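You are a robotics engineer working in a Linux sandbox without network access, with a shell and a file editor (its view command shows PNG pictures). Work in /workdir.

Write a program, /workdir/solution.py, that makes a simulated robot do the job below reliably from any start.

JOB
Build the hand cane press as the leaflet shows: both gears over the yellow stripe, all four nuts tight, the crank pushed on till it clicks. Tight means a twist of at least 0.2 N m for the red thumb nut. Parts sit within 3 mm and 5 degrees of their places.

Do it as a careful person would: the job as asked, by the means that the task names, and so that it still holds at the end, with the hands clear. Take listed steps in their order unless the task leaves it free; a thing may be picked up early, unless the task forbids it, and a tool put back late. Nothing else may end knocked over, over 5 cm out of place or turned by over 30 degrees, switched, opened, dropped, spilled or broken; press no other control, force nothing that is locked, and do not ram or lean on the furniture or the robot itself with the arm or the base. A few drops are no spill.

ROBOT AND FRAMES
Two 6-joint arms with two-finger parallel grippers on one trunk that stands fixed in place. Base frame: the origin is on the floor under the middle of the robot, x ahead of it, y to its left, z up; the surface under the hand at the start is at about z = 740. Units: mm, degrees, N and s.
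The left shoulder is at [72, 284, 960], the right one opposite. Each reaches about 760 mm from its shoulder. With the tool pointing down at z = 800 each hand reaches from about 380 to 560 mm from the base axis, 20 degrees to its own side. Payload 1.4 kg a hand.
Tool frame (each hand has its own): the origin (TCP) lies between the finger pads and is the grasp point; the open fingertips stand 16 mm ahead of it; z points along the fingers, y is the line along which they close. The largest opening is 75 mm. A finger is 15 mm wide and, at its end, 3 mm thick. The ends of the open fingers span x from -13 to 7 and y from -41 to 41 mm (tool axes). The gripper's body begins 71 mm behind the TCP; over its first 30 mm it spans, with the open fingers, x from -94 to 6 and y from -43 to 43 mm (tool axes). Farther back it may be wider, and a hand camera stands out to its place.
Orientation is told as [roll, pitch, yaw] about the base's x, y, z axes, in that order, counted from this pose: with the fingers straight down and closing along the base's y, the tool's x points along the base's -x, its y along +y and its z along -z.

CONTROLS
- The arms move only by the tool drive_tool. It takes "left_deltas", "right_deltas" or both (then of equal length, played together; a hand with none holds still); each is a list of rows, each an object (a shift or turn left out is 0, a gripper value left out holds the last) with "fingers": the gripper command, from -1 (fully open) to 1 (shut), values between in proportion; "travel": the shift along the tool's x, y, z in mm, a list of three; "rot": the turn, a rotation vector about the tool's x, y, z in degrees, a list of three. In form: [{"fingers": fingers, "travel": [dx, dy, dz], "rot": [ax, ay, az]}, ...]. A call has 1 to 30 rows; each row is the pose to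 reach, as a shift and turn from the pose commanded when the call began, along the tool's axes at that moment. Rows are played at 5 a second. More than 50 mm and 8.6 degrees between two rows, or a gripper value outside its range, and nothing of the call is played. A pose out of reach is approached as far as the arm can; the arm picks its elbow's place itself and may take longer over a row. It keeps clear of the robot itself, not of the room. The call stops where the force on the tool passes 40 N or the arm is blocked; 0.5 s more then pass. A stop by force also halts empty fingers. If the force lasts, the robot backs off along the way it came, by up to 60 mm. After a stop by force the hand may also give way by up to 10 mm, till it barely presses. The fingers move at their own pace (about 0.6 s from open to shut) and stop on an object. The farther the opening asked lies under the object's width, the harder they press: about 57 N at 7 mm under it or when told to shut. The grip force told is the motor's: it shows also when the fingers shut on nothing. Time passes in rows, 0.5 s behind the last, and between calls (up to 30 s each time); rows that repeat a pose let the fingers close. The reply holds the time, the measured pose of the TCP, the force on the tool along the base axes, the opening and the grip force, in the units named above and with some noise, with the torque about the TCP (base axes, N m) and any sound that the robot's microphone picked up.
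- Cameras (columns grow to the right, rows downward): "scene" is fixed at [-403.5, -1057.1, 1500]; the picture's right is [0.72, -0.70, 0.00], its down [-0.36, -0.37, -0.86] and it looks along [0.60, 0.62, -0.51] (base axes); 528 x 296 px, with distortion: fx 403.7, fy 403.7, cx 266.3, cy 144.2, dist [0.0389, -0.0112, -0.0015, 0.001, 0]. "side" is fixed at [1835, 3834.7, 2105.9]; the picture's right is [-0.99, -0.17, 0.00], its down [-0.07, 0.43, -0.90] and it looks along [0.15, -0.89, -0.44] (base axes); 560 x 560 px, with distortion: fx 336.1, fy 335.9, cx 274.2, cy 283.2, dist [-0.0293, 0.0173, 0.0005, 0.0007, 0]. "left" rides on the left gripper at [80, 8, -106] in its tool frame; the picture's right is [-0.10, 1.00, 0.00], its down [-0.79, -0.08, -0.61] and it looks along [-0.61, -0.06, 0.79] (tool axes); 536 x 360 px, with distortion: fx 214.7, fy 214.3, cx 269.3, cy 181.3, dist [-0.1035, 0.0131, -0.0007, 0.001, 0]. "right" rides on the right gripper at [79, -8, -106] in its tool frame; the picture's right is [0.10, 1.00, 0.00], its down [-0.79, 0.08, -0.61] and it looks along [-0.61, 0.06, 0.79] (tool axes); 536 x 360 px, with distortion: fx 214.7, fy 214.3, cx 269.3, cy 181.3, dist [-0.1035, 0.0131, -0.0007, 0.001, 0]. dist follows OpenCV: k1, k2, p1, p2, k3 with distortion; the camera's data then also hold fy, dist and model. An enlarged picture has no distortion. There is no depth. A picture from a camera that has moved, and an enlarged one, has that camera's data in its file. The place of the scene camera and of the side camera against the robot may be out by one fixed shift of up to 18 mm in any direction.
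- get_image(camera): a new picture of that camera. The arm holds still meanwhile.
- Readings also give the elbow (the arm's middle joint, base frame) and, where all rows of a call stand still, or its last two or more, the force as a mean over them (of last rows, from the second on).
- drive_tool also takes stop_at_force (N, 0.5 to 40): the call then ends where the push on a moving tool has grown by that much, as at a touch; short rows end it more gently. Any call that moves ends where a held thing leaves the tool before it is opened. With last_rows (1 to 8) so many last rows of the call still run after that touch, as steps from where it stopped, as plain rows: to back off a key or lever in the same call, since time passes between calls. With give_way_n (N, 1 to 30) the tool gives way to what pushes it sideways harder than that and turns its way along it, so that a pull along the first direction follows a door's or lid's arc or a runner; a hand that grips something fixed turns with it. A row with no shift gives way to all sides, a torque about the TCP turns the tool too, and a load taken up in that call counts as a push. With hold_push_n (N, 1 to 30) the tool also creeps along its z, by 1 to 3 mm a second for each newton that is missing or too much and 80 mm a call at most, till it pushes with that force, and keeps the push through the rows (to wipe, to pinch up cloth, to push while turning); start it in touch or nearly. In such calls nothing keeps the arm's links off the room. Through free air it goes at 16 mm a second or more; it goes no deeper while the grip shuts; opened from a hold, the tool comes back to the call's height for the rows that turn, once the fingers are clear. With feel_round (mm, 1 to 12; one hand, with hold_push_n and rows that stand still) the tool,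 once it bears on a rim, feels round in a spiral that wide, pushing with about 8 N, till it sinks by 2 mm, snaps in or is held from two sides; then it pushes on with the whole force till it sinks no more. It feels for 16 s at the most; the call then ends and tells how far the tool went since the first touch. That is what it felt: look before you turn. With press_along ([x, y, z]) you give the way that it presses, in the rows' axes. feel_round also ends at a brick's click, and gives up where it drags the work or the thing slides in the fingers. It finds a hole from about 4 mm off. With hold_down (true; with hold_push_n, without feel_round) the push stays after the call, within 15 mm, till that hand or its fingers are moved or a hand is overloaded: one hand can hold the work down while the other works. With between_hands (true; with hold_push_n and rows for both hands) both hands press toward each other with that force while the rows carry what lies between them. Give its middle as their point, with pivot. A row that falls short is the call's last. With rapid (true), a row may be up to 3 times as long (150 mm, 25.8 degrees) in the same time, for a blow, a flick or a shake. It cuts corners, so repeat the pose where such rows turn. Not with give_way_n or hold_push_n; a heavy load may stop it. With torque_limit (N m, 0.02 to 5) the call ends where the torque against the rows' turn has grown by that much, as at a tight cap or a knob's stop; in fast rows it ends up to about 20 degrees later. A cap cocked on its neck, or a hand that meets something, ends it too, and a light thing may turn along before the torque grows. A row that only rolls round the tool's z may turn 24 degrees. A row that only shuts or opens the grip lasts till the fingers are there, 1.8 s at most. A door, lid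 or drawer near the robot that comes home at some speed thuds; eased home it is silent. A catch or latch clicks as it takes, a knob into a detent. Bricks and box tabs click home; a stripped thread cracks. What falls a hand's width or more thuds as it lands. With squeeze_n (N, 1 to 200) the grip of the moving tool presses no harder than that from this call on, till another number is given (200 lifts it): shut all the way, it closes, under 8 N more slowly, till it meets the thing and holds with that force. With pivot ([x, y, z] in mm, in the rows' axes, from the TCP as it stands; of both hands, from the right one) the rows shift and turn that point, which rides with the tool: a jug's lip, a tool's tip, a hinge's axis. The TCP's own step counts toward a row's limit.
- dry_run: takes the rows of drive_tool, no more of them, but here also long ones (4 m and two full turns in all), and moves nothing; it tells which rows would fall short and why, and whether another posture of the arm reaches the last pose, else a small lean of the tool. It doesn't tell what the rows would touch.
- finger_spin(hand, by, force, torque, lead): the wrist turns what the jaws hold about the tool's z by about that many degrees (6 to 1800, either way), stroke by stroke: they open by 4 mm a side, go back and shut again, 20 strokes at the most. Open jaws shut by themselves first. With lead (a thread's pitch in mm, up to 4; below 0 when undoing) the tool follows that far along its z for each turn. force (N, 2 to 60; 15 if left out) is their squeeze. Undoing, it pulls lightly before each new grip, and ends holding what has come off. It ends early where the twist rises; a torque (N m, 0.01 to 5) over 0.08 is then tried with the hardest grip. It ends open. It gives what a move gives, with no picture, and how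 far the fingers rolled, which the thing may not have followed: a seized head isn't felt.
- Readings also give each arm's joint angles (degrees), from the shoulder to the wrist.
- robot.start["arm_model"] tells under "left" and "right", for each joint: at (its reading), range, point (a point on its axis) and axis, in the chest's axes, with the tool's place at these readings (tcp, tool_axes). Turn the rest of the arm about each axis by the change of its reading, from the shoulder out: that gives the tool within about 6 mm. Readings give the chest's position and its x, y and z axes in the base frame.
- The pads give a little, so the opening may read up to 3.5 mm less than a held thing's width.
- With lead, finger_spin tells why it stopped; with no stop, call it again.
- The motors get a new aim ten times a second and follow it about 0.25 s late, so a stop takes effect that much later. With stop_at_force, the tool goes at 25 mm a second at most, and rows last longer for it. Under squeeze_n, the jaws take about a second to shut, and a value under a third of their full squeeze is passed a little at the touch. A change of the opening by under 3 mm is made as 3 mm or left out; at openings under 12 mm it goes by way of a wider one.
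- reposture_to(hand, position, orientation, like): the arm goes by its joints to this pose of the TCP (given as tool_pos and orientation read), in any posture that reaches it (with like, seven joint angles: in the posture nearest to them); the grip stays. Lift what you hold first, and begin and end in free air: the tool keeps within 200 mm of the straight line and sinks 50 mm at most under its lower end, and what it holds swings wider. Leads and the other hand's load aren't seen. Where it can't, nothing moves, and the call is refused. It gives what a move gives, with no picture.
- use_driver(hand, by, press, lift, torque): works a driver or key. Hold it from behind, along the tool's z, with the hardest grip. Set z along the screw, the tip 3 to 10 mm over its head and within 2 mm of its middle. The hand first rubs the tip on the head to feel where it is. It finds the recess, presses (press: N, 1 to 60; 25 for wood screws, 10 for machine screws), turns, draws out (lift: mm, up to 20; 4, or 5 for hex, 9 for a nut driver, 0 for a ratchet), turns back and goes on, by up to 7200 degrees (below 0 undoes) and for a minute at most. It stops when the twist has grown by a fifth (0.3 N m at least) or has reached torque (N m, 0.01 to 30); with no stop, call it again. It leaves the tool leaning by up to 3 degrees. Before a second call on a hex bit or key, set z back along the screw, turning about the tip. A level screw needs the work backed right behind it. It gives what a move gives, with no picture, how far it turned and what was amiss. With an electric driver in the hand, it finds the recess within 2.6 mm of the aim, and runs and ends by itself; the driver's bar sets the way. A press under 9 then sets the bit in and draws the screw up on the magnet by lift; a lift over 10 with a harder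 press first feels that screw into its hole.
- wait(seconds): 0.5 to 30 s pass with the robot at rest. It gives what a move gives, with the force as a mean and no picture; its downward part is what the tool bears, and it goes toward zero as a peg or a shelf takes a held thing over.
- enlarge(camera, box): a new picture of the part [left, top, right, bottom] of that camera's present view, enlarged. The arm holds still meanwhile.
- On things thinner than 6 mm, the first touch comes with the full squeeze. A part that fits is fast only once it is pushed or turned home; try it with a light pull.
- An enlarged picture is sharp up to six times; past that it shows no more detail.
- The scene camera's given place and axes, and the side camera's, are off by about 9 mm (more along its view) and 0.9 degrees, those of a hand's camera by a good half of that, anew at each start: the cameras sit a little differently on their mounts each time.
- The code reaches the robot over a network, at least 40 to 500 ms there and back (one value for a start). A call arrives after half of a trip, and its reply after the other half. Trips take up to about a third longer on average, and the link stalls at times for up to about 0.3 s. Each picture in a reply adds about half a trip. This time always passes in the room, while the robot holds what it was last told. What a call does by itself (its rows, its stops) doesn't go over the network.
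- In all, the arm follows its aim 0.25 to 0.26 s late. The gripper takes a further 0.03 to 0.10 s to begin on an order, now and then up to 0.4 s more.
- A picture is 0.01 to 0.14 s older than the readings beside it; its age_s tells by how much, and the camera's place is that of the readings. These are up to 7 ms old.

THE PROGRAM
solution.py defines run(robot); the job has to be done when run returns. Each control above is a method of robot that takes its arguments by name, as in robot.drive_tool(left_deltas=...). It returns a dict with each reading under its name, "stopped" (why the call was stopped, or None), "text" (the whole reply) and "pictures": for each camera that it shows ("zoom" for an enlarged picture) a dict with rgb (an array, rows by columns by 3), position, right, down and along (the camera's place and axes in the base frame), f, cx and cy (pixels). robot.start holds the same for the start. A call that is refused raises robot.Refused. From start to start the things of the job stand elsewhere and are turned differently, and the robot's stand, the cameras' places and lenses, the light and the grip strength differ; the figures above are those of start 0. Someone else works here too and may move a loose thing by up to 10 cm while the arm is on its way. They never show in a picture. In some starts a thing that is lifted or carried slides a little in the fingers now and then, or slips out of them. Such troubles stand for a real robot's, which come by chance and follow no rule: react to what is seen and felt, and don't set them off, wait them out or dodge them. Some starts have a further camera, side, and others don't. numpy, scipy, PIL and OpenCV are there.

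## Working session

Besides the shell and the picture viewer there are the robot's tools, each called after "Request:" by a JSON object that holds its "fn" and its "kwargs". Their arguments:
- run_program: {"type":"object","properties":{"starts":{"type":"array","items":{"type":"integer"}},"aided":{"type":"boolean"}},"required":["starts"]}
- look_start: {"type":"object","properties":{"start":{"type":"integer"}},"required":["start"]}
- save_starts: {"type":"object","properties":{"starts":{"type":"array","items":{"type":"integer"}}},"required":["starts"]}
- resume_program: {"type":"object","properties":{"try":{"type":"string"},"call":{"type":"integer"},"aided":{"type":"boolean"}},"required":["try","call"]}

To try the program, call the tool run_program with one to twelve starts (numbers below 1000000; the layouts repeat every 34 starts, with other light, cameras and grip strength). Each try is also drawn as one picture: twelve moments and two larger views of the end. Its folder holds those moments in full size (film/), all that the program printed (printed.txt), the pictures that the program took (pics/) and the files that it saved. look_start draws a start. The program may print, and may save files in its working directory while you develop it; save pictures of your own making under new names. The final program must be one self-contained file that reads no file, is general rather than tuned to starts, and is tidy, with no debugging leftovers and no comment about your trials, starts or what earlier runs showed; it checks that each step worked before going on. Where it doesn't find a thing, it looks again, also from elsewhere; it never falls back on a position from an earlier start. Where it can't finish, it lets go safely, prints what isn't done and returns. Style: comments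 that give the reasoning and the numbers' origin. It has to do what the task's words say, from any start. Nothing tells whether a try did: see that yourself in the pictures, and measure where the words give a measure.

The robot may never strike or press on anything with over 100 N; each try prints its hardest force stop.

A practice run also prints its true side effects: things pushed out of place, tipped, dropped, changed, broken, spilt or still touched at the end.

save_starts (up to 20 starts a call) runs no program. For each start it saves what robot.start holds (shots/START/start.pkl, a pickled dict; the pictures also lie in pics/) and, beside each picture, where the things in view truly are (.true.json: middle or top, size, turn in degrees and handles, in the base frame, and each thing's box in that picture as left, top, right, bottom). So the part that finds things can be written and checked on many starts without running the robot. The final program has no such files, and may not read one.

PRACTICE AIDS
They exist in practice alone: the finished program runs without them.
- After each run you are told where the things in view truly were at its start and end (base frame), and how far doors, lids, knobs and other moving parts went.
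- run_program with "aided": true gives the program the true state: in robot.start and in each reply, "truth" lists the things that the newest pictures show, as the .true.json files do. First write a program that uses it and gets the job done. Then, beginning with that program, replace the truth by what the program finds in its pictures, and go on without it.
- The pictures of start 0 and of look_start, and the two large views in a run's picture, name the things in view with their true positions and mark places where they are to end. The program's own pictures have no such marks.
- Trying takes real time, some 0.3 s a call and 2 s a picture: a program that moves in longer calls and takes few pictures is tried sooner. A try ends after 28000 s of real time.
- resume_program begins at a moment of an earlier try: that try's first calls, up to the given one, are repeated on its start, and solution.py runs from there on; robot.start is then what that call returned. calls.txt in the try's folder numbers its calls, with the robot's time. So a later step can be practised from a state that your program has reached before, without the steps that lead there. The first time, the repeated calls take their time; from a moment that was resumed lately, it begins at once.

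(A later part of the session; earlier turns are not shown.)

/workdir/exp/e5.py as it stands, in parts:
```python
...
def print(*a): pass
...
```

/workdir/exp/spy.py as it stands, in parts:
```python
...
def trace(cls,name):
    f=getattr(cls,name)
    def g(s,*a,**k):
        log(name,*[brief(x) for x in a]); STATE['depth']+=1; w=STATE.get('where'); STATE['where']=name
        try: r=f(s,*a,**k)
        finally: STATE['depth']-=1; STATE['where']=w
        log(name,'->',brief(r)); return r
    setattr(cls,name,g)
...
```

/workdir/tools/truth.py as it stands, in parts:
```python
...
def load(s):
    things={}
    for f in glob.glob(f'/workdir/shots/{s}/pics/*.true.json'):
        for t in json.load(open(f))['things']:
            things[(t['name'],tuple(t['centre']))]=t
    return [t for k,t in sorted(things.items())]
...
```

Request:
{"fn": "run_program", "kwargs": {"starts": [65,66,67,75,58,64]}}

```text
start 65: the program ran to its end; ended at 1299 s after 727 calls; force stops 0; side effects: none; picture: runs/034_start65/film.png
truly, at the start (base frame, mm): short-shafted roller middle [583.0, 271.0, 780.0], turned -113.0 degrees; hand press frame middle [625.0, -17.0, 831.0], turned -90.0 degrees; long-shafted roller middle [673.0, 284.0, 780.0], turned -116.0 degrees; juice pan middle [490.0, 302.0, 761.0], turned -74.0 degrees; pulp strainer middle [528.0, 173.0, 758.0], turned -74.0 degrees; feed plate middle [435.0, 219.0, 760.0], turned -74.0 degrees; brass bearing block middle [506.0, -180.0, 762.0], turned -90.0 degrees; white spacer block middle [543.0, -197.0, 775.0], turned 19.0 degrees; black top block middle [417.0, -153.0, 761.0], turned -110.0 degrees; clamp bridge middle [664.0, -180.0, 755.0], turned -90.0 degrees; brass bearing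 block middle [526.0, -303.0, 762.0], turned 129.0 degrees; white spacer block middle [581.0, -255.0, 775.0], turned -90.0 degrees; black top block middle [431.0, -255.0, 761.0], turned -90.0 degrees; clamp bridge middle [640.0, -279.0, 755.0], turned 108.0 degrees; red thumb nut middle [431.0, -317.0, 756.0], turned -90.0 degrees; red thumb nut middle [489.0, -317.0, 756.0], turned -90.0 degrees
truly, at the end (base frame, mm): short-shafted roller middle [583.0, 271.0, 780.0], turned -113.0 degrees; hand press frame middle [448.0, -18.0, 831.0], turned -91.0 degrees; long-shafted roller middle [673.0, 284.0, 780.0], turned -116.0 degrees; juice pan middle [490.0, 302.0, 761.0], turned -74.0 degrees; pulp strainer middle [528.0, 173.0, 758.0], turned -74.0 degrees; feed plate middle [435.0, 219.0, 760.0], turned -74.0 degrees; brass bearing block middle [506.0, -180.0, 762.0], turned -90.0 degrees; white spacer block middle [543.0, -197.0, 775.0], turned 19.0 degrees; black top block middle [417.0, -153.0, 761.0], turned -110.0 degrees; clamp bridge middle [448.0, 46.0, 901.0], turned -92.0 degrees; brass bearing block middle [526.0, -305.0, 762.0], turned 135.0 degrees; white spacer block middle [581.0, -255.0, 775.0], turned -90.0 degrees; black top block middle [431.0, -255.0, 761.0], turned -90.0 degrees; clamp bridge middle [445.0, -83.0, 901.0], turned 89.0 degrees; red thumb nut middle [476.0, -83.0, 916.0], turned -35.0 degrees; red thumb nut middle [479.0, 45.0, 916.0], turned -68.0 degrees
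failed set() doubts []

start 66: the program ran to its end; ended at 1661 s after 912 calls; force stops 17, the hardest at 40 N; side effects: none; picture: runs/034_start66/film.png
truly, at the start (base frame, mm): short-shafted roller middle [599.0, 307.0, 780.0], turned -121.0 degrees; hand press frame middle [613.0, 40.0, 831.0], turned -90.0 degrees; long-shafted roller middle [690.0, 313.0, 780.0], turned -124.0 degrees; juice pan middle [466.0, 423.0, 759.0], turned -102.0 degrees; pulp strainer middle [536.0, 214.0, 758.0], turned -78.0 degrees; feed plate middle [447.0, 267.0, 760.0], turned -78.0 degrees; brass bearing block middle [435.0, -159.0, 762.0], turned -109.0 degrees; white spacer block middle [581.0, -130.0, 775.0], turned -90.0 degrees; black top block middle [407.0, -100.0, 761.0], turned 35.0 degrees; clamp bridge middle [664.0, -130.0, 755.0], turned -90.0 degrees; brass bearing block middle [536.0, -299.0, 762.0], turned -70.0 degrees; white spacer block middle [549.0, -243.0, 775.0], turned 115.0 degrees; black top block middle [483.0, -98.0, 761.0], turned -106.0 degrees; clamp bridge middle [664.0, -205.0, 755.0], turned -90.0 degrees; red thumb nut middle [404.0, -337.0, 756.0], turned -25.0 degrees; red thumb nut middle [462.0, -252.0, 756.0], turned -50.0 degrees
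truly, at the end (base frame, mm): short-shafted roller middle [599.0, 307.0, 780.0], turned -125.0 degrees; hand press frame middle [457.0, 36.0, 831.0], turned -86.0 degrees; long-shafted roller middle [689.0, 314.0, 780.0], turned -127.0 degrees; juice pan middle [466.0, 424.0, 759.0], turned -102.0 degrees; pulp strainer middle [536.0, 214.0, 758.0], turned -78.0 degrees; feed plate middle [447.0, 267.0, 760.0], turned -78.0 degrees; brass bearing block middle [435.0, -159.0, 762.0], turned -109.0 degrees; white spacer block middle [581.0, -130.0, 775.0], turned -90.0 degrees; black top block middle [407.0, -100.0, 761.0], turned 35.0 degrees; clamp bridge middle [451.0, 99.0, 901.0], turned -86.0 degrees; brass bearing block middle [536.0, -299.0, 762.0], turned -70.0 degrees; white spacer block middle [549.0, -243.0, 775.0], turned 115.0 degrees; black top block middle [483.0, -98.0, 761.0], turned -106.0 degrees; clamp bridge middle [461.0, -28.0, 901.0], turned -86.0 degrees; red thumb nut middle [492.0, -25.0, 916.0], turned -102.0 degrees; red thumb nut middle [482.0, 102.0, 916.0], turned -50.0 degrees
failed set() doubts []

start 67: the program ran to its end; ended at 1466 s after 826 calls; force stops 0; side effects: none; picture: runs/034_start67/film.png
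truly, at the start (base frame, mm): short-shafted roller middle [549.0, 357.0, 780.0], turned -124.0 degrees; hand press frame middle [559.0, 86.0, 831.0], turned -88.0 degrees; long-shafted roller middle [640.0, 363.0, 780.0], turned -127.0 degrees; juice pan middle [378.0, 480.0, 757.0], turned -155.0 degrees; pulp strainer middle [486.0, 264.0, 758.0], turned -78.0 degrees; feed plate middle [397.0, 317.0, 760.0], turned -78.0 degrees; brass bearing block middle [423.0, -53.0, 762.0], turned -78.0 degrees; white spacer block middle [496.0, -87.0, 775.0], turned 43.0 degrees; black top block middle [381.0, -80.0, 761.0], turned -90.0 degrees; clamp bridge middle [614.0, -80.0, 755.0], turned -90.0 degrees; brass bearing block middle [576.0, -286.0, 762.0], turned 106.0 degrees; white spacer block middle [470.0, -169.0, 775.0], turned 164.0 degrees; black top block middle [362.0, -167.0, 761.0], turned 51.0 degrees; clamp bridge middle [560.0, -177.0, 755.0], turned -62.0 degrees; red thumb nut middle [381.0, -217.0, 756.0], turned -90.0 degrees; red thumb nut middle [439.0, -217.0, 756.0], turned -90.0 degrees
truly, at the end (base frame, mm): short-shafted roller middle [549.0, 357.0, 780.0], turned -124.0 degrees; hand press frame middle [446.0, 81.0, 831.0], turned -87.0 degrees; long-shafted roller middle [640.0, 363.0, 780.0], turned -127.0 degrees; juice pan middle [378.0, 480.0, 757.0], turned -155.0 degrees; pulp strainer middle [486.0, 264.0, 758.0], turned -78.0 degrees; feed plate middle [397.0, 317.0, 760.0], turned -78.0 degrees; brass bearing block middle [423.0, -53.0, 762.0], turned -78.0 degrees; white spacer block middle [496.0, -87.0, 775.0], turned 43.0 degrees; black top block middle [381.0, -80.0, 761.0], turned -90.0 degrees; clamp bridge middle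 [442.0, 144.0, 901.0], turned -87.0 degrees; brass bearing block middle [576.0, -286.0, 762.0], turned 106.0 degrees; white spacer block middle [470.0, -169.0, 775.0], turned 164.0 degrees; black top block middle [362.0, -167.0, 761.0], turned 51.0 degrees; clamp bridge middle [449.0, 17.0, 901.0], turned -87.0 degrees; red thumb nut middle [413.0, 143.0, 916.0], turned -45.0 degrees; red thumb nut middle [480.0, 19.0, 916.0], turned -60.0 degrees
failed set() doubts []

start 75: the program ran to its end; ended at 1250 s after 749 calls; force stops 0; side effects: none; picture: runs/034_start75/film.png
truly, at the start (base frame, mm): short-shafted roller middle [553.0, 318.0, 780.0], turned -49.0 degrees; hand press frame middle [551.0, 29.0, 831.0], turned -89.0 degrees; long-shafted roller middle [643.0, 305.0, 780.0], turned -40.0 degrees; juice pan middle [431.0, 426.0, 761.0], turned 139.0 degrees; pulp strainer middle [472.0, 241.0, 758.0], turned -90.0 degrees; feed plate middle [335.0, 289.0, 752.0], turned 92.0 degrees; brass bearing block middle [456.0, -130.0, 762.0], turned -90.0 degrees; white spacer block middle [531.0, -130.0, 775.0], turned -90.0 degrees; black top block middle [366.0, -107.0, 761.0], turned 10.0 degrees; clamp bridge middle [614.0, -130.0, 755.0], turned -90.0 degrees; brass bearing block middle [456.0, -205.0, 762.0], turned -90.0 degrees; white spacer block middle [502.0, -180.0, 775.0], turned -30.0 degrees; black top block middle [379.0, -200.0, 761.0], turned 108.0 degrees; clamp bridge middle [614.0, -205.0, 755.0], turned -90.0 degrees; red thumb nut middle [381.0, -267.0, 756.0], turned -90.0 degrees; red thumb nut middle [411.0, -257.0, 756.0], turned -57.0 degrees
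truly, at the end (base frame, mm): short-shafted roller middle [553.0, 318.0, 780.0], turned -49.0 degrees; hand press frame middle [443.0, 27.0, 831.0], turned -88.0 degrees; long-shafted roller middle [643.0, 305.0, 780.0], turned -40.0 degrees; juice pan middle [431.0, 426.0, 761.0], turned 139.0 degrees; pulp strainer middle [472.0, 241.0, 758.0], turned -90.0 degrees; feed plate middle [335.0, 289.0, 752.0], turned 92.0 degrees; brass bearing block middle [456.0, -130.0, 762.0], turned -90.0 degrees; white spacer block middle [531.0, -130.0, 775.0], turned -90.0 degrees; black top block middle [366.0, -107.0, 761.0], turned 10.0 degrees; clamp bridge middle [444.0, -37.0, 901.0], turned -89.0 degrees; brass bearing block middle [456.0, -205.0, 762.0], turned -90.0 degrees; white spacer block middle [502.0, -180.0, 775.0], turned -30.0 degrees; black top block middle [379.0, -200.0, 761.0], turned 108.0 degrees; clamp bridge middle [442.0, 91.0, 901.0], turned -89.0 degrees; red thumb nut middle [411.0, 90.0, 916.0], turned 47.0 degrees; red thumb nut middle [471.0, 92.0, 916.0], turned 142.0 degrees
failed set() doubts []

start 58: the program ran to its end; ended at 1241 s after 689 calls; force stops 0; side effects: none; picture: runs/034_start58/film.png
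truly, at the start (base frame, mm): short-shafted roller middle [549.0, 357.0, 780.0], turned -111.0 degrees; hand press frame middle [563.0, 90.0, 831.0], turned -90.0 degrees; long-shafted roller middle [640.0, 364.0, 780.0], turned -113.0 degrees; juice pan middle [375.0, 430.0, 761.0], turned 179.0 degrees; pulp strainer middle [486.0, 264.0, 758.0], turned -78.0 degrees; feed plate middle [397.0, 317.0, 760.0], turned -78.0 degrees; brass bearing block middle [418.0, -119.0, 762.0], turned 81.0 degrees; white spacer block middle [469.0, -84.0, 775.0], turned 172.0 degrees; black top block middle [381.0, -44.0, 761.0], turned -98.0 degrees; clamp bridge middle [603.0, -68.0, 755.0], turned -8.0 degrees; brass bearing block middle [512.0, -212.0, 762.0], turned 141.0 degrees; white spacer block middle [495.0, -154.0, 775.0], turned 61.0 degrees; black top block middle [419.0, -168.0, 761.0], turned 78.0 degrees; clamp bridge middle [614.0, -155.0, 755.0], turned -90.0 degrees; red thumb nut middle [354.0, -141.0, 756.0], turned -38.0 degrees; red thumb nut middle [421.0, -264.0, 756.0], turned 169.0 degrees
truly, at the end (base frame, mm): short-shafted roller middle [549.0, 357.0, 780.0], turned -111.0 degrees; hand press frame middle [449.0, 90.0, 831.0], turned -88.0 degrees; long-shafted roller middle [640.0, 364.0, 780.0], turned -113.0 degrees; juice pan middle [375.0, 430.0, 761.0], turned 179.0 degrees; pulp strainer middle [486.0, 264.0, 758.0], turned -78.0 degrees; feed plate middle [397.0, 317.0, 760.0], turned -78.0 degrees; brass bearing block middle [418.0, -119.0, 762.0], turned 81.0 degrees; white spacer block middle [469.0, -84.0, 775.0], turned 172.0 degrees; black top block middle [381.0, -44.0, 761.0], turned -98.0 degrees; clamp bridge middle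 [446.0, 155.0, 901.0], turned -88.0 degrees; brass bearing block middle [512.0, -212.0, 762.0], turned 141.0 degrees; white spacer block middle [495.0, -154.0, 775.0], turned 62.0 degrees; black top block middle [419.0, -168.0, 761.0], turned 78.0 degrees; clamp bridge middle [450.0, 26.0, 901.0], turned -90.0 degrees; red thumb nut middle [417.0, 153.0, 916.0], turned -101.0 degrees; red thumb nut middle [481.0, 27.0, 916.0], turned 61.0 degrees
failed set() doubts []

start 64: the program ran to its end; ended at 1545 s after 710 calls; force stops 0; side effects: none; picture: runs/034_start64/film.png
truly, at the start (base frame, mm): short-shafted roller middle [599.0, 357.0, 780.0], turned -121.0 degrees; hand press frame middle [613.0, 90.0, 831.0], turned -90.0 degrees; long-shafted roller middle [690.0, 363.0, 780.0], turned -124.0 degrees; juice pan middle [508.0, 395.0, 761.0], turned -78.0 degrees; pulp strainer middle [536.0, 264.0, 758.0], turned -78.0 degrees; feed plate middle [396.0, 380.0, 758.0], turned -74.0 degrees; brass bearing block middle [506.0, -80.0, 762.0], turned -90.0 degrees; white spacer block middle [581.0, -80.0, 775.0], turned -90.0 degrees; black top block middle [437.0, -11.0, 753.0], turned 96.0 degrees; clamp bridge middle [664.0, -80.0, 755.0], turned -90.0 degrees; brass bearing block middle [516.0, -205.0, 762.0], turned -38.0 degrees; white spacer block middle [559.0, -127.0, 775.0], turned 79.0 degrees; black top block middle [406.0, -126.0, 761.0], turned -131.0 degrees; clamp bridge middle [630.0, -184.0, 755.0], turned -97.0 degrees; red thumb nut middle [435.0, -186.0, 756.0], turned -114.0 degrees; red thumb nut middle [465.0, -229.0, 756.0], turned -90.0 degrees
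truly, at the end (base frame, mm): short-shafted roller middle [599.0, 358.0, 780.0], turned -128.0 degrees; hand press frame middle [451.0, 91.0, 831.0], turned -87.0 degrees; long-shafted roller middle [689.0, 364.0, 780.0], turned -131.0 degrees; juice pan middle [512.0, 398.0, 761.0], turned -79.0 degrees; pulp strainer middle [535.0, 266.0, 758.0], turned -79.0 degrees; feed plate middle [393.0, 380.0, 757.0], turned -75.0 degrees; brass bearing block middle [506.0, -80.0, 762.0], turned -90.0 degrees; white spacer block middle [581.0, -80.0, 775.0], turned -90.0 degrees; black top block middle [471.0, 260.0, 761.0], turned 108.0 degrees; clamp bridge middle [447.0, 156.0, 901.0], turned 93.0 degrees; brass bearing block middle [516.0, -205.0, 762.0], turned -38.0 degrees; white spacer block middle [559.0, -127.0, 775.0], turned 79.0 degrees; black top block middle [406.0, -126.0, 761.0], turned -131.0 degrees; clamp bridge middle [453.0, 26.0, 901.0], turned -87.0 degrees; red thumb nut middle [478.0, 157.0, 916.0], turned -66.0 degrees; red thumb nut middle [484.0, 29.0, 916.0], turned -113.0 degrees
failed set() doubts []
```

```bash
cd /workdir && for s in 65 66 67 75 58 64; do echo "== $s"; grep -c "grip_nut \." runs/034_start$s/log.txt; grep -E "MISHAP|UNFINISHED|CHECKPOINT|TRUTH" runs/034_start$s/log.txt | cut -c1-220 | grep -vE "TRUTH" ; grep TRUTH runs/034_start$s/log.txt | tail -1 | cut -c1-300; done
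```

```text
== 65
58
  55 CHECKPOINT survey call 55 t 79.60 cpu 24.33 rss 364 11:18:17
  92 CHECKPOINT near call 92 t 149.40 cpu 25.49 rss 364 11:19:38
 117 CHECKPOINT s7_0 call 117 t 179.50 cpu 26.34 rss 364 11:20:26
 142 CHECKPOINT s7_1 call 142 t 210.90 cpu 26.97 rss 364 11:21:14
 263 CHECKPOINT s8_0 call 263 t 443.80 cpu 31.16 rss 364 11:27:55
 409 CHECKPOINT s8_1 call 409 t 712.70 cpu 35.90 rss 364 11:35:51
 577 CHECKPOINT s8_2 call 577 t 1027.60 cpu 40.45 rss 364 11:46:07
 720 CHECKPOINT s8_3 call 720 t 1285.20 cpu 44.05 rss 364 11:55:00
 727 TRUTH none
== 66
61
  52 CHECKPOINT survey call 52 t 79.20 cpu 20.74 rss 344 11:18:13
  88 CHECKPOINT near call 88 t 147.10 cpu 21.92 rss 344 11:19:30
 141 CHECKPOINT s7_0 call 141 t 220.10 cpu 23.19 rss 344 11:21:23
 170 CHECKPOINT s7_1 call 170 t 255.50 cpu 24.06 rss 344 11:22:18
 292 CHECKPOINT s8_0 call 292 t 486.00 cpu 28.33 rss 345 11:29:22
 398       MISHAP the fingers missed the nut on its stud
 415         MISHAP the frame is not where it was
 427         MISHAP the frame is not where it was
 439         MISHAP the frame is not where it was
 458         MISHAP the frame is not where it was
 627 CHECKPOINT s8_1 call 627 t 1086.70 cpu 46.23 rss 345 11:47:12
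 760 CHECKPOINT s8_2 call 760 t 1359.40 cpu 52.14 rss 345 11:56:03
 905 CHECKPOINT s8_3 call 905 t 1647.30 cpu 55.91 rss 345 12:04:49
 912 TRUTH none
== 67
63
  52 CHECKPOINT survey call 52 t 70.80 cpu 24.12 rss 364 11:18:25
  84 CHECKPOINT near call 84 t 134.90 cpu 25.26 rss 364 11:19:43
 114 CHECKPOINT s7_0 call 114 t 175.00 cpu 26.13 rss 364 11:20:45
 154 CHECKPOINT s7_1 call 154 t 235.80 cpu 28.74 rss 413 11:22:06
 329 CHECKPOINT s8_0 call 329 t 553.40 cpu 34.21 rss 413 11:31:04
 547 CHECKPOINT s8_1 call 547 t 931.20 cpu 39.70 rss 413 11:42:46
 669 CHECKPOINT s8_2 call 669 t 1168.20 cpu 43.31 rss 413 11:51:05
 819 CHECKPOINT s8_3 call 819 t 1454.10 cpu 48.72 rss 454 12:00:02
 826 TRUTH none
== 75
60
  52 CHECKPOINT survey call 52 t 67.00 cpu 19.39 rss 336 11:17:55
  83 CHECKPOINT near call 83 t 124.90 cpu 20.54 rss 336 11:18:58
 109 CHECKPOINT s7_0 call 109 t 154.80 cpu 21.30 rss 336 11:19:43
 134 CHECKPOINT s7_1 call 134 t 185.00 cpu 21.93 rss 336 11:20:29
 281 CHECKPOINT s8_0 call 281 t 442.90 cpu 26.95 rss 336 11:27:55
 426 CHECKPOINT s8_1 call 426 t 705.90 cpu 31.48 rss 336 11:35:45
 570 CHECKPOINT s8_2 call 570 t 958.10 cpu 35.78 rss 336 11:44:17
 742 CHECKPOINT s8_3 call 742 t 1238.00 cpu 40.64 rss 336 11:54:13
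 749 TRUTH none
== 58
52
  52 CHECKPOINT survey call 52 t 70.80 cpu 9.20 rss 321 11:17:49
  84 CHECKPOINT near call 84 t 120.50 cpu 10.35 rss 321 11:18:48
 111 CHECKPOINT s7_0 call 111 t 152.80 cpu 11.13 rss 321 11:19:36
 150 CHECKPOINT s7_1 call 150 t 208.30 cpu 12.66 rss 321 11:20:58
 274 CHECKPOINT s8_0 call 274 t 454.60 cpu 16.91 rss 321 11:28:09
 386 CHECKPOINT s8_1 call 386 t 666.20 cpu 20.49 rss 321 11:34:21
 420         MISHAP the frame is not where it was
 542 CHECKPOINT s8_2 call 542 t 952.70 cpu 26.05 rss 322 11:42:51
 682 CHECKPOINT s8_3 call 682 t 1228.70 cpu 31.28 rss 411 11:51:56
 689 TRUTH none
== 64
56
  52 CHECKPOINT survey call 52 t 93.70 cpu 16.85 rss 365 11:18:30
 109 CHECKPOINT near call 109 t 224.30 cpu 23.61 rss 609 11:21:17
 133 CHECKPOINT s7_0 call 133 t 260.60 cpu 24.49 rss 609 11:22:10
 173 CHECKPOINT s7_1 call 173 t 333.20 cpu 26.29 rss 609 11:23:50
 307 CHECKPOINT s8_0 call 307 t 633.30 cpu 30.90 rss 609 11:32:02
 452 CHECKPOINT s8_1 call 452 t 954.40 cpu 35.18 rss 609 11:41:36
 571 CHECKPOINT s8_2 call 571 t 1233.70 cpu 38.69 rss 609 11:51:29
 703 CHECKPOINT s8_3 call 703 t 1530.10 cpu 43.69 rss 609 12:00:56
 710 TRUTH none
```

```bash
cd /workdir && grep -n '!!' runs/034_start66/log.txt | grep -v "twist\|torque" | cut -c1-260 | head -50
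```

```text
676: 333     !! drive_tool stopped in row 1 (right hand): the force on the tool passed its limit at 40 N (the readings are from after the stop); the commanded pose is now the measured one stopped in row 1 (right hand): the force on the tool passed its limit at
677: 334     !! reposture_to stopped (right hand): the force on the tool passed its limit at 40 N (the readings are from after the stop); the commanded pose is now the measured one stopped (right hand): the force on the tool passed its limit at 40 N (the readi
699: 343       !! drive_tool stopped in row 3 (right hand): the force on the tool passed its limit at 40 N (the readings are from after the stop); the commanded pose is now the measured one stopped in row 3 (right hand): the force on the tool passed its limit 
708: 348       !! drive_tool stopped in row 4 (right hand): the force on the tool passed its limit at 40 N (the readings are from after the stop); the commanded pose is now the measured one stopped in row 4 (right hand): the force on the tool passed its limit 
711: 353       !! drive_tool stopped in row 2 (right hand): the force on the tool passed its limit at 40 N (the readings are from after the stop); the commanded pose is now the measured one stopped in row 2 (right hand): the force on the tool passed its limit 
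715: 358       !! drive_tool stopped in row 3 (right hand): the force on the tool passed its limit at 40 N (the readings are from after the stop); the commanded pose is now the measured one stopped in row 3 (right hand): the force on the tool passed its limit 
724: 363       !! drive_tool stopped in row 3 (right hand): the force on the tool passed its limit at 40 N (the readings are from after the stop); the commanded pose is now the measured one stopped in row 3 (right hand): the force on the tool passed its limit 
726: 366       !! drive_tool stopped in row 5 (right hand): the force on the tool passed its limit at 40 N (the readings are from after the stop); the commanded pose is now the measured one stopped in row 5 (right hand): the force on the tool passed its limit 
728: 369       !! drive_tool stopped in row 3 (right hand): the force on the tool passed its limit at 40 N (the readings are from after the stop); the commanded pose is now the measured one stopped in row 3 (right hand): the force on the tool passed its limit 
732: 374       !! drive_tool stopped in row 3 (right hand): the force on the tool passed its limit at 40 N (the readings are from after the stop); the commanded pose is now the measured one stopped in row 3 (right hand): the force on the tool passed its limit 
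741: 379       !! drive_tool stopped in row 4 (right hand): the force on the tool passed its limit at 40 N (the readings are from after the stop); the commanded pose is now the measured one stopped in row 4 (right hand): the force on the tool passed its limit 
744: 383       !! drive_tool stopped in row 3 (right hand): the force on the tool passed its limit at 40 N (the readings are from after the stop); the commanded pose is now the measured one stopped in row 3 (right hand): the force on the tool passed its limit 
748: 388       !! drive_tool stopped in row 3 (right hand): the force on the tool passed its limit at 40 N (the readings are from after the stop); the commanded pose is now the measured one stopped in row 3 (right hand): the force on the tool passed its limit 
757: 393       !! drive_tool stopped in row 4 (right hand): the force on the tool passed its limit at 40 N (the readings are from after the stop); the commanded pose is now the measured one stopped in row 4 (right hand): the force on the tool passed its limit 
759: 396       !! drive_tool stopped in row 4 (right hand): the force on the tool passed its limit at 40 N (the readings are from after the stop); the commanded pose is now the measured one stopped in row 4 (right hand): the force on the tool passed its limit 
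764: 401     !! drive_tool stopped in row 3 (right hand): the force on the tool passed its limit at 40 N (the readings are from after the stop); the commanded pose is now the measured one stopped in row 3 (right hand): the force on the tool passed its limit at
923: 450     !! drive_tool stopped in row 8 (right hand): the force on the tool passed its limit at 40 N (the readings are from after the stop); the commanded pose is now the measured one stopped in row 8 (right hand): the force on the tool passed its limit at
1263: 608     !! drive_tool stopped in row 27 (right hand): the held thing left the tool; the commanded pose is now the measured one stopped in row 27 (right hand): the held thing left the tool; the commanded pose is now the measured one
1829: 888     !! drive_tool stopped in row 30 (left hand): the held thing left the tool; the commanded pose is now the measured one stopped in row 30 (left hand): the held thing left the tool; the commanded pose is now the measured one
```

```bash
cd /workdir && sed -n 640,770p runs/034_start66/log.txt | cut -c1-190
```

```text
 312       advance right T[467.5 -29.8 934.1] T[467.4 -29.8 923.1]
 313         right glide [465.1 -29.8 936.5] miss [ 1.6  0.9  1.8  0.3 -0.4  0.1] F [7.2 5.2 3.6] open 25.40
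 314         right glide [465.1 -29.8 931. ] miss [ 1.4  0.5  6.   0.2 -0.7 -0. ] F [3.6 2.7 2.6] open 25.40
 315         right rattle [465.1 -29.8 931. ] miss [ 1.4  0.1  0.9  0.  -0.7  0.1] F [8.3 6.4 6.4] open 25.40
 315         caught right [-0.  0. -1.]
 316           right rattle [466.5 -29.7 931.9] miss [-0.4 -0.2 -1.1  0.  -0.2  0.2] F [ 0.  -0.9  3.4] open 25.40
 317           right rattle [466.1 -21.9 930.8] miss [-0.4 -7.1  0.8 -0.2  0.1 -0.6] F [ -8.  -10.6  -4.1] open 25.40
 318           right rattle [466.  -37.9 930.9] miss [ 0.8  5.3  0.4  0.3 -0.9  0.8] F [-3.4 -1.2 -1.5] open 25.40
 319           right rattle [466.1 -29.9 930.8] miss [-0.  -0.6  0.7  0.2 -0.4  0.2] F [-5.4 -4.  -1.6] open 25.40
 319         caught -> True
 319       advance -> True
 319     insert -> T[437.5  34.8 740.8]
 319     HELD insert [ 64.6  31.1 183.1] [1.3 0.2 0.5] F [-5.4 -4.  -1.6]
 319     let_go right 3
 321       right grip 33.40 -> 33.50 0.0 moved [-0.3 -0.1 -0.4  0.   0.1 -0. ]
 321     let_go -> None
 322   put_in -> (right,nut>[ 64.  30. 175.])
 322   screw_down nut>[ 64.  30. 175.]
 324     play 22 {} True M [0.59, -1.21, -0.06] F [ 4.9  5.9 -1.5] lag [-47.1 -24.7  -6.6  -5.2  11.9  -0.1]
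 324     right arch [ 25.7  54.4  30.2  91.1 -34.8 -82.6] miss [ 47.5  23.7   3.4   5.4 -11.3   0.3] dq [0.07, 0.99, -0.76, -12.57, -0.05, -0.3]
 324     see_nut . 0
 324       sight right T[440.3  32.1 740. ] 2.50
 325         fit ['frame'] 0.60 793 [ 5.   1.9  5.6 -0.1  0.7  0.1]
 325       sight -> T[445.3  34.  745.6]
 326       best nut 0.87 1.00 [ 0.8 -1.1 -0.8  0.6  0.5 -1.7]
 326     see_nut -> None
 326     NUT 0 h 7.07 turns 0.00 skew [0. 0. 0. 0. 0. 0.] miss [ 39.5  20.   22.4   5.2 -11.5   0.2] span 150
 328     play 20 {} True M [0.41, -0.33, 0.12] F [ 0.3 -1.7 -0.8] lag [-31.  -26.6 -17.9  -7.9   8.7  -0.2]
 328     see_nut . 1
 328       sight right T[446.1  32.9 746.3] 2.50
 329         fit ['frame'] 0.12 140 [-1.1 -0.6 -0.   0.  -0.  -0. ]
 329       sight -> T[446.1  32.9 746.3]
 330       best nut 0.86 0.67 [ 3.3 14.3 20.3  3.  -4.  -1.4]
 330     see_nut -> None
 330     NUT 1 h 23.62 turns 0.00 skew [ 3.3 14.3 20.3  0.   0.   0. ] miss [30.1 16.9 13.6  7.5 -8.9  0. ] span 150
 332     play 20 {} True M [0.61, -1.25, -0.11] F [-19.5  -7.  -11.5] lag [-72.9 -34.7  13.7  -7.2  15.8   0. ]
 333     !! drive_tool stopped in row 1 (right hand): the force on the tool passed its limit at 40 N (the readings are from after the stop); the commanded pose is now the measured one stoppe
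 334     !! reposture_to stopped (right hand): the force on the tool passed its limit at 40 N (the readings are from after the stop); the commanded pose is now the measured one stopped (righ
 335     play 8 {} False M [-0.01, 0.0, -0.03] F [-11.4  -6.   -2.4] lag [-64.8 -27.5  44.6  -5.8  11.5   0.2]
 335     right settle [479.8 -35.8 956.4] miss [ 62.6  26.4 -45.8   5.8 -11.5  -0.2] F [-11.4  -6.   -2.4] open 42.50
 336     play 10 {} True M [0.65, -1.35, 0.03] F [-10.8  -3.6  -8.7] lag [-43.8 -17.9   7.3  -4.6   9.1   0.2]
 336     right glide [479.8 -35.8 938.4] miss [38.8 18.4 -3.6  4.4 -8.7  0.1] F [-10.8  -3.6  -8.7] open 42.50
 336     see_nut . 0
 336       sight right T[445.9  32.9 729.7] 2.50
 337         fit ['frame'] 0.44 717 [-3.   3.4  0.5  0.2  0.4  0.4]
 337         fit ['frame'] 0.72 741 [-2.9 -1.8  5.3 -0.6 -0.5  0.2]
 337         fit ['frame'] 0.65 744 [-0.7  0.8 -1.   0.7  0.6  0. ]
 337         fit ['frame'] 0.31 907 [ 9.3 -1.1  1.8  3.4 -1.5  1.4]
 337         fit ['frame'] 0.19 798 [ 0.2 -1.   1.2 -0.7  0.6  0.3]
 337         fit ['frame'] 0.34 609 [-1.   2.3 -0.8  3.1  2.6 -0.1]
 337         fit ['frame'] 0.23 595 [-3.2  2.6  2.1  0.4  0.4  1. ]
 337       sight -> T[443.9  36.  745.6]
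 338       best nut 0.86 0.67 [  0.6  -0.8 -15.7   0.5   0.3  -2. ]
 338     see_nut -> None
 338     NUT 0 h 7.58 turns 0.00 skew [ 3.3 14.3 20.3  0.   0.   0. ] miss [41.2 14.3 -3.7  4.3 -8.9 -0.1] span 150
 338     grip_nut .
 340       right settle [479.2 -33.5 938.5] miss [ 49.2  23.9   6.5   5.8 -12.   -0.1] F [-10.3  -2.  -10.8] open 42.50
 341       right grip 0 -> 0.00 46.0 moved [ 1.2  1.2 10.3  0.6 -1.2  0. ]
 342       right grip 42 -> 42.10 0.1 moved [-0.4 -0.  -0.9 -0.   0.1  0.1]
 343       !! drive_tool stopped in row 3 (right hand): the force on the tool passed its limit at 40 N (the readings are from after the stop); the commanded pose is now the measured one stop
 345       right glide [529.1  -8.5 979.3] miss [  5.3   2.6 -54.9  -0.8   1.   -0. ] F [-7.7 -3.6 -3.7] open 42.10
 345       see_nut . 0
 345         sight right T[444.7  35.2 746. ] 2.50
 346           fit ['frame'] 0.65 781 [ 4.6  1.4 -2.4  0.3 -0.5 -0. ]
 346         sight -> T[449.3  36.7 743.6]
 347         best nut 0.87 0.67 [ 0.1 -0.3  1.1  0.1  0.  -1.8]
 347       see_nut -> None
 347       NUT 0 h 8.61 turns 0.00 skew [ 3.3 14.3 20.3  0.   0.   0. ] miss [ 52.7  25.1 -15.2   5.  -11.3   0. ] span 150
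 348       !! drive_tool stopped in row 4 (right hand): the force on the tool passed its limit at 40 N (the readings are from after the stop); the commanded pose is now the measured one stop
 350       right settle [482.2 -33.3 955.1] miss [ 54.4  27.3 -54.5   4.   -9.8  -0.4] F [6.3 2.4 0.4] open 42.10
 351       right glide [482.2 -33.3 937.1] miss [ 44.   21.9  14.7   5.4 -11.8   0.2] F [ 3.9  3.8 -3.7] open 42.10
 353       !! drive_tool stopped in row 2 (right hand): the force on the tool passed its limit at 40 N (the readings are from after the stop); the commanded pose is now the measured one stop
 355       right settle [482.2 -33.3 937.1] miss [ 54.8  25.6  -8.4   5.2 -12.2  -0.3] F [-9.2 -4.1 -2.8] open 42.10
 356       right grip 0 -> 0.80 0.0 moved [ 2.4  1.2  3.3  0.3 -0.8  0.1]
 357       right grip 42 -> 42.50 0.0 moved [ -3.4  -1.7 -13.1  -0.9   1.8   0. ]
 358       !! drive_tool stopped in row 3 (right hand): the force on the tool passed its limit at 40 N (the readings are from after the stop); the commanded pose is now the measured one stop
 360       right glide [536.   -8.3 943.9] miss [  2.1   0.6 -36.1   0.9   1.4   0. ] F [5.5 1.8 1.1] open 42.50
 360       see_nut . 0
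 360         sight right T[449.4  36.4 743.6] 2.50
 361           fit ['frame'] 0.66 791 [ 5.3  1.7  1.5  0.  -0.2 -0.1]
 361         sight -> T[454.7  38.1 745.1]
 362         best nut 0.90 0.24 [ 1.3 -1.8 -0.4 -0.1  1.1 -0.9]
 362       see_nut -> None
 362       NUT 0 h 7.97 turns 0.00 skew [ 3.3 14.3 20.3  0.   0.   0. ] miss [ 51.   23.8 -31.8   5.4  -9.6  -0.3] span 150
 363       !! drive_tool stopped in row 3 (right hand): the force on the tool passed its limit at 40 N (the readings are from after the stop); the commanded pose is now the measured one stop
 365       right settle [488.1 -33.5 956.3] miss [ 53.4  26.5 -56.3   4.7 -10.2  -0.5] F [10.6  4.1  1.8] open 42.50
 366       !! drive_tool stopped in row 5 (right hand): the force on the tool passed its limit at 40 N (the readings are from after the stop); the commanded pose is now the measured one stop
 368       right glide [488.1 -33.5 938.3] miss [ 50.4  22.3 -41.1   4.2  -9.5  -0.1] F [6.3 2.8 1.2] open 42.50
 369       !! drive_tool stopped in row 3 (right hand): the force on the tool passed its limit at 40 N (the readings are from after the stop); the commanded pose is now the measured one stop
 371       right settle [488.1 -33.5 938.3] miss [ 44.1  20.3 -43.3   3.5  -8.2  -0.3] F [12.4  4.6  2.1] open 42.50
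 372       right grip 0 -> 0.00 45.1 moved [ 2.8  1.2  9.3  0.5 -1.4 -0. ]
 373       right grip 42 -> 42.10 0.1 moved [-0.6 -1.  -3.5 -0.1  0.5 -0.1]
 374       !! drive_tool stopped in row 3 (right hand): the force on the tool passed its limit at 40 N (the readings are from after the stop); the commanded pose is now the measured one stop
 376       right glide [534.5 -13.  925.7] miss [14.6  4.5 -4.4  5.2 -3.  -0.1] F [6.8 2.8 1.6] open 42.10
 376       see_nut . 0
 376         sight right T[456.1  36.3 745.3] 2.50
 377           fit ['frame'] 0.68 788 [-5.7 -1.2 -2.3 -0.2  0.  -0. ]
 377         sight -> T[450.4  35.1 743. ]
 378         best nut 0.88 0.72 [ 2.1 -1.9  0.6 -0.  -0.4 -1.3]
 378       see_nut -> None
 378       NUT 0 h 8.13 turns 0.00 skew [ 3.3 14.3 20.3  0.   0.   0. ] miss [ 64.6  26.3 -17.4   9.  -11.8  -0.7] span 150
 379       !! drive_tool stopped in row 4 (right hand): the force on the tool passed its limit at 40 N (the readings are from after the stop); the commanded pose is now the measured one stop
 381       right settle [484.5 -36.  954.7] miss [ 54.6  29.1 -42.8   4.9 -10.8  -0.4] F [12.5  5.9  0.7] open 42.10
 382       right glide [484.5 -36.  936.7] miss [ 47.3  24.6  14.    6.1 -12.5   0.2] F [-12.1  -3.5  -8.1] open 42.10
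 383       !! drive_tool stopped in row 3 (right hand): the force on the tool passed its limit at 40 N (the readings are from after the stop); the commanded pose is now the measured one stop
 385       right settle [484.5 -36.  936.7] miss [ 55.5  31.    0.    6.1 -13.5   0.3] F [-11.5  -5.9  -2.3] open 42.10
 386       right grip 0 -> 0.00 45.6 moved [ -1.2  -1.  -14.1  -0.7   1.3  -0.2]
 387       right grip 42 -> 42.10 0.1 moved [-1.2 -0.4  4.4  0.  -0.1  0. ]
 388       !! drive_tool stopped in row 3 (right hand): the force on the tool passed its limit at 40 N (the readings are from after the stop); the commanded pose is now the measured one stop
 390       right glide [537.6  -6.5 952.1] miss [ -4.2  -1.5 -35.9  -0.1   2.1  -0. ] F [-8.9 -3.2 -1.5] open 42.10
 390       see_nut . 0
 390         sight right T[452.5  33.3 743.4] 2.50
 391           fit ['frame'] 0.68 746 [-1.   3.8  0.1 -0.  -0.1  0. ]
 391         sight -> T[451.5  37.  743.5]
 392         best nut 0.89 0.46 [ 0.8 -1.2 -0.8 -0.1 -0.1 -0.5]
 392       see_nut -> None
 392       NUT 0 h 7.16 turns 0.00 skew [ 3.3 14.3 20.3  0.   0.   0. ] miss [ 50.   23.1 -22.8   5.2  -9.6   0.1] span 150
 393       !! drive_tool stopped in row 4 (right hand): the force on the tool passed its limit at 40 N (the readings are from after the stop); the commanded pose is now the measured one stop
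 395       right settle [484.2 -33.4 954.1] miss [ 54.5  25.7 -31.9   5.  -11.8  -0.2] F [-21.4  -9.6  -7.9] open 42.10
 396       !! drive_tool stopped in row 4 (right hand): the force on the tool passed its limit at 40 N (the readings are from after the stop); the commanded pose is now the measured one stop
 398       right glide [484.2 -33.4 936.1] miss [ 51.5  26.3 -12.6   5.  -11.3  -0. ] F [-10.   -5.3  -0.8] open 42.10
 398       MISHAP the fingers missed the nut on its stud
 399     play 2 {} True M [-0.07, 0.15, 0.0] F [14.3  4.9  2.4] lag [ 6.5  2.   8.1  0.9 -2.1 -0.1]
 400     right grip 42 -> 42.10 0.0 moved [ 0.1  0.1 -0.8 -0.   0.   0. ]
 401     !! drive_tool stopped in row 3 (right hand): the force on the tool passed its limit at 40 N (the readings are from after the stop); the commanded pose is now the measured one stoppe
 403     play 3 {} False M [0.03, -0.07, -0.01] F [-9.2 -4.5 -1.1] lag [-24.5  -9.6  13.8  -2.6   4.8   0.2]
 403     right glide [529.3  -9.  944.6] miss [ 16.6   5.8 -10.1   2.7  -5.   -0.2] F [-9.2 -4.5 -1.1] open 42.10
 403 empty_hands
 403 empty_hands -> None
 403 review_frame
 403   view_frame left 20 50 0
```

```bash
cd /workdir && cat src/30_kin.py && ls runs | tr '\n' ' ' | cut -c1-3000 && ls runs/*/trace.pkl | wc -l
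```

```text
# ----------------------------------------------------------------------------
# Arm kinematics. Lengths and ranges are those of robot.start['arm_model'].
# Joints: shoulder yaw, shoulder pitch, elbow, wrist pitch, wrist yaw, roll.
# ----------------------------------------------------------------------------
SIDES = {'left': 1, 'right': -1}
SHOULDER_Z = 960.0
UPPER_ARM, FOREARM, FOREARM_BEND = 264.0, np.hypot(245, 60), np.arctan2(60, 245)
WRIST, HAND, TCP_OFF_AXIS = 74.0, 166.3, 44.1
TOOL_AXES = np.array([[0, 0, 1.0], [0, 1, 0], [-1, 0, 0]])
TOOL_DOWN = np.diag([-1.0, 1, -1])
# The elbow is straight at 14 degrees; swung in by over 80 degrees, an arm meets the other one.
LOWEST = np.array([-80.0, -60, 20, -88, -88, -118])
HIGHEST = np.array([80.0, 110, 168, 88, 88, 118])


def shoulder(side):
    return np.array([60.0, 300.0 * side, SHOULDER_Z])


def wrist_point(q):
    """Reach and height of the wrist's pitch joint, from the shoulder's pitch joint."""
    a = np.radians(q[..., 1])
    b = a + np.radians(q[..., 2]) - FOREARM_BEND
    return UPPER_ARM * np.sin(a) + FOREARM * np.sin(b), UPPER_ARM * np.cos(a) + FOREARM * np.cos(b)


def two_links(reach, height):
    """Shoulder pitch and elbow for a wrist point; out of reach the arm is straight."""
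    cosine = (reach ** 2 + height ** 2 - UPPER_ARM ** 2 - FOREARM ** 2) / (2 * UPPER_ARM * FOREARM)
    e = np.arccos(np.clip(cosine, -1, 1))
    a = np.arctan2(reach, height) - np.arctan2(FOREARM * np.sin(e), UPPER_ARM + FOREARM * np.cos(e))
    return np.degrees(a), np.degrees(e + FOREARM_BEND)


def forward(side, q):
    """Tool pose for joint angles; takes stacks too."""
    q = np.asarray(q, float)
    pitch = q[..., 1] + q[..., 2] + q[..., 3] - 90
    reach, height = wrist_point(q)
    reach, height = reach + 20 + WRIST * np.cos(np.radians(pitch)), height - WRIST * np.sin(np.radians(pitch))
    yaw = rot('z', q[..., 0])
    R = yaw @ rot('y', pitch) @ rot('z', -q[..., 4]) @ rot('x', q[..., 5]) @ TOOL_AXES
    T = np.zeros(q.shape[:-1] + (4, 4))
    T[..., :3, :3], T[..., 3, 3] = R, 1
    T[..., :3, 3] = (shoulder(side) + yaw[..., 0] * reach[..., None] + UP * height[..., None]
                     + HAND * R[..., 2] + TCP_OFF_AXIS * R[..., 0])
    return T


def joints(side, T):
    """Joint angles for a tool pose; takes stacks too. See Hand.slack for whether they can be had."""
    R = T[..., :3, :3]
    w = T[..., :3, 3] - HAND * R[..., 2] - TCP_OFF_AXIS * R[..., 0] - shoulder(side)
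    yaw = np.degrees(np.arctan2(w[..., 1], w[..., 0]))
    R = rot('z', -yaw) @ R
    swing = -np.degrees(np.arcsin(np.clip(R[..., 1, 2], -1, 1)))
    pitch = np.arctan2(-R[..., 2, 2], R[..., 0, 2])
    a, e = two_links(norm(w[..., :2]) - 20 - WRIST * np.cos(pitch), w[..., 2] + WRIST * np.sin(pitch))
    pitch = np.degrees(pitch)
    M = rot('z', swing) @ rot('y', -pitch) @ R @ TOOL_AXES.T
    return np.stack([yaw, a, e, pitch - a - e + 90, swing, np.degrees(np.arctan2(M[..., 2, 1], M[..., 1, 1]))], -1)


def sag(q):
    """How far the arm's weight bends the three pitch joints beyond their readings, in degrees.

    Each bends in step with the levers of what hangs on it; the rates come from sightings of a fixed thing.
    """
    elbow, wrist = UPPER_ARM * np.sin(np.radians(q[..., 1])), wrist_point(q)[0]
    pitch = np.radians(q[..., 1] + q[..., 2] + q[..., 3] - 90)
    hand = (WRIST + 56 * np.cos(np.radians(q[..., 4]))) * np.cos(pitch)
    bend = np.zeros_like(q)
    bend[..., 1], bend[..., 2] = (elbow + 2 * wrist + hand) / 1800, (2 * (wrist - elbow) + hand) / 1400
    bend[..., 3] = hand / 280
    return bend


def levers(side, q, point):
    """How many mm a point (tool axes) moves along x, y and z for each degree of each joint: 6 rows."""
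    T = forward(side, q + np.vstack([np.zeros(6), 0.1 * np.eye(6)]))
    places = T[:, :3, :3] @ point + T[:, :3, 3]
    return (places[1:] - places[0]) / 0.1


def raised(q, height):
    """The posture with the wrist at least this high above the shoulder, drawn in if it must be."""
    reach, now = wrist_point(q)
    if height <= now:
        return q
    out = q.copy()
    out[1:3] = two_links(min(reach, np.sqrt(495 ** 2 - height ** 2)), height)
    out[3] = np.clip(q[1:4].sum() - out[1:3].sum(), -80, 80)
    return out


002_start1 004_start1 005_start1 006_start1 007_start1 007_start6 008_start1 008_start11 009_start1 009_start11 010_start1 010_start16 011_start1 012_start1 013_start0 013_start1 014_start10 014_start12 014_start17 014_start2 014_start20 014_start21 014_start22 014_start25 014_start3 014_start4 014_start5 014_start9 015_start2 015_start5 016_start2 017_start2 018_start2 019_start2 020_start2 021_start2 022_start2 023_start2 024_start1 024_start10 024_start12 024_start17 024_start2 024_start21 024_start3 024_start4 024_start5 024_start9 025_start21 026_start11 026_start13 026_start14 026_start15 026_start16 026_start18 026_start19 026_start6 026_start7 026_start8 027_start0 027_start20 027_start22 027_start23 027_start24 027_start25 027_start26 028_start27 028_start28 028_start29 028_start30 028_start31 028_start32 028_start33 029_start35 029_start36 029_start37 029_start38 029_start39 029_start43 029_start44 029_start46 029_start51 029_start55 030_start34 030_start54 030_start56 030_start57 030_start58 030_start59 030_start60 030_start61 030_start62 030_start63 031_start60 032_start60 033_start64 033_start65 033_start66 033_start67 033_start74 033_start75 033_start76 033_start79 033_start81 033_start82 034_start58 034_start64 034_start65 034_start66 034_start67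 034_start75 
67
```

```bash
cd /workdir && cat > /tmp/sat.py <<'EOF'
import pickle,glob,numpy as np
np.set_printoptions(precision=1,suppress=True,linewidth=200)
rows=[]
for f in sorted(glob.glob('/workdir/runs/*/trace.pkl')):
    try: T=pickle.load(open(f,'rb'))
    except Exception as e: continue
    for t in T:
        if 'aim' not in t or 'j' not in t: continue
        rows.append((f.split('/')[-2],t['call'],t['side'],t['where'],t['q'],t['aim'],t['j'],t['F'],t['M']))
print(len(rows))
pickle.dump(rows,open('/tmp/sat.pkl','wb'))
import collections
by=collections.defaultdict(list)
for r in rows:
    if r[5][3]-r[4][3]>4 and r[4][3]>65: by[(r[0],r[2])].append(r)
for k,v in by.items():
    r=max(v,key=lambda r:r[5][3]-r[4][3])
    print(k,len(v),r[1],r[3],'q',r[4],'lag',r[5]-r[4],'j',r[6])
EOF
python3 /tmp/sat.py | cut -c1-230 | tail -70
```

```text
39768
('024_start17', 1) 2 1363 screw_down q [-16.7  41.5  49.2  85.5  34.4  80.5] lag [ -7.   10.7 -14.2   4.8   1.2   0.2] j [ 16.7  41.5   0.   49.2  85.6  55.6 -80.6]
('024_start21', 1) 1 587 take q [-54.6  52.1  19.1  81.4 -29.5 -51.7] lag [ 1.6  0.1 -5.1  6.2  1.6  4.7] j [ 54.6  51.9   0.   19.4  81.2 119.5  51.7]
('026_start7', -1) 1 803 put_down q [11.  70.7 26.7 78.7  0.2 43.1] lag [  0.1   3.2 -10.7   8.1  -0.2   0.1] j [11.  70.7  0.  26.7 78.7 90.2 43.1]
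('030_start58', 1) 2 1116 screw_down q [-43.2  53.1  27.4  83.4 -38.9 -80.8] lag [-0.1  2.7 -4.4  4.1 -0.  -0.1] j [ 43.2  53.3   0.   26.9  83.6 129.   80.8]
('030_start61', 1) 1 435 put_in q [-6.8 29.3 83.  73.9 27.6 88.2] lag [ 0.6 -6.2 -4.6  5.   2.6 -1. ] j [  6.7  29.2   0.   83.2  73.8  62.4 -88.2]
('034_start58', 1) 3 419 screw_down q [-30.1  53.9  25.4  76.5  25.7  78.9] lag [ 0.4  2.7 -1.7 11.   0.5  0.8] j [ 30.   53.8   0.   25.5  76.4  64.2 -78.9]
('034_start64', 1) 1 337 screw_down q [-26.9  55.8  25.4  82.2  32.2  82.5] lag [ 0.2 -0.   1.5  5.3  0.5  0. ] j [ 26.9  55.3   0.   26.3  81.7  57.9 -82.4]
('034_start65', 1) 2 608 screw_down q [-29.6  50.   34.8  76.9  22.3  78.7] lag [ 0.1  2.1 -3.2 10.6  0.5  0.4] j [ 29.6  50.2   0.   34.4  77.1  67.7 -78.7]
('034_start66', -1) 19 352 grip_nut q [ 27.3  57.6  27.7  71.5 -32.6 -81.3] lag [ 0.  -0.1 -0.8 15.9 -0.1 -0.1] j [ 27.3  57.5   0.   27.8  71.5  57.4 -81.3]
```

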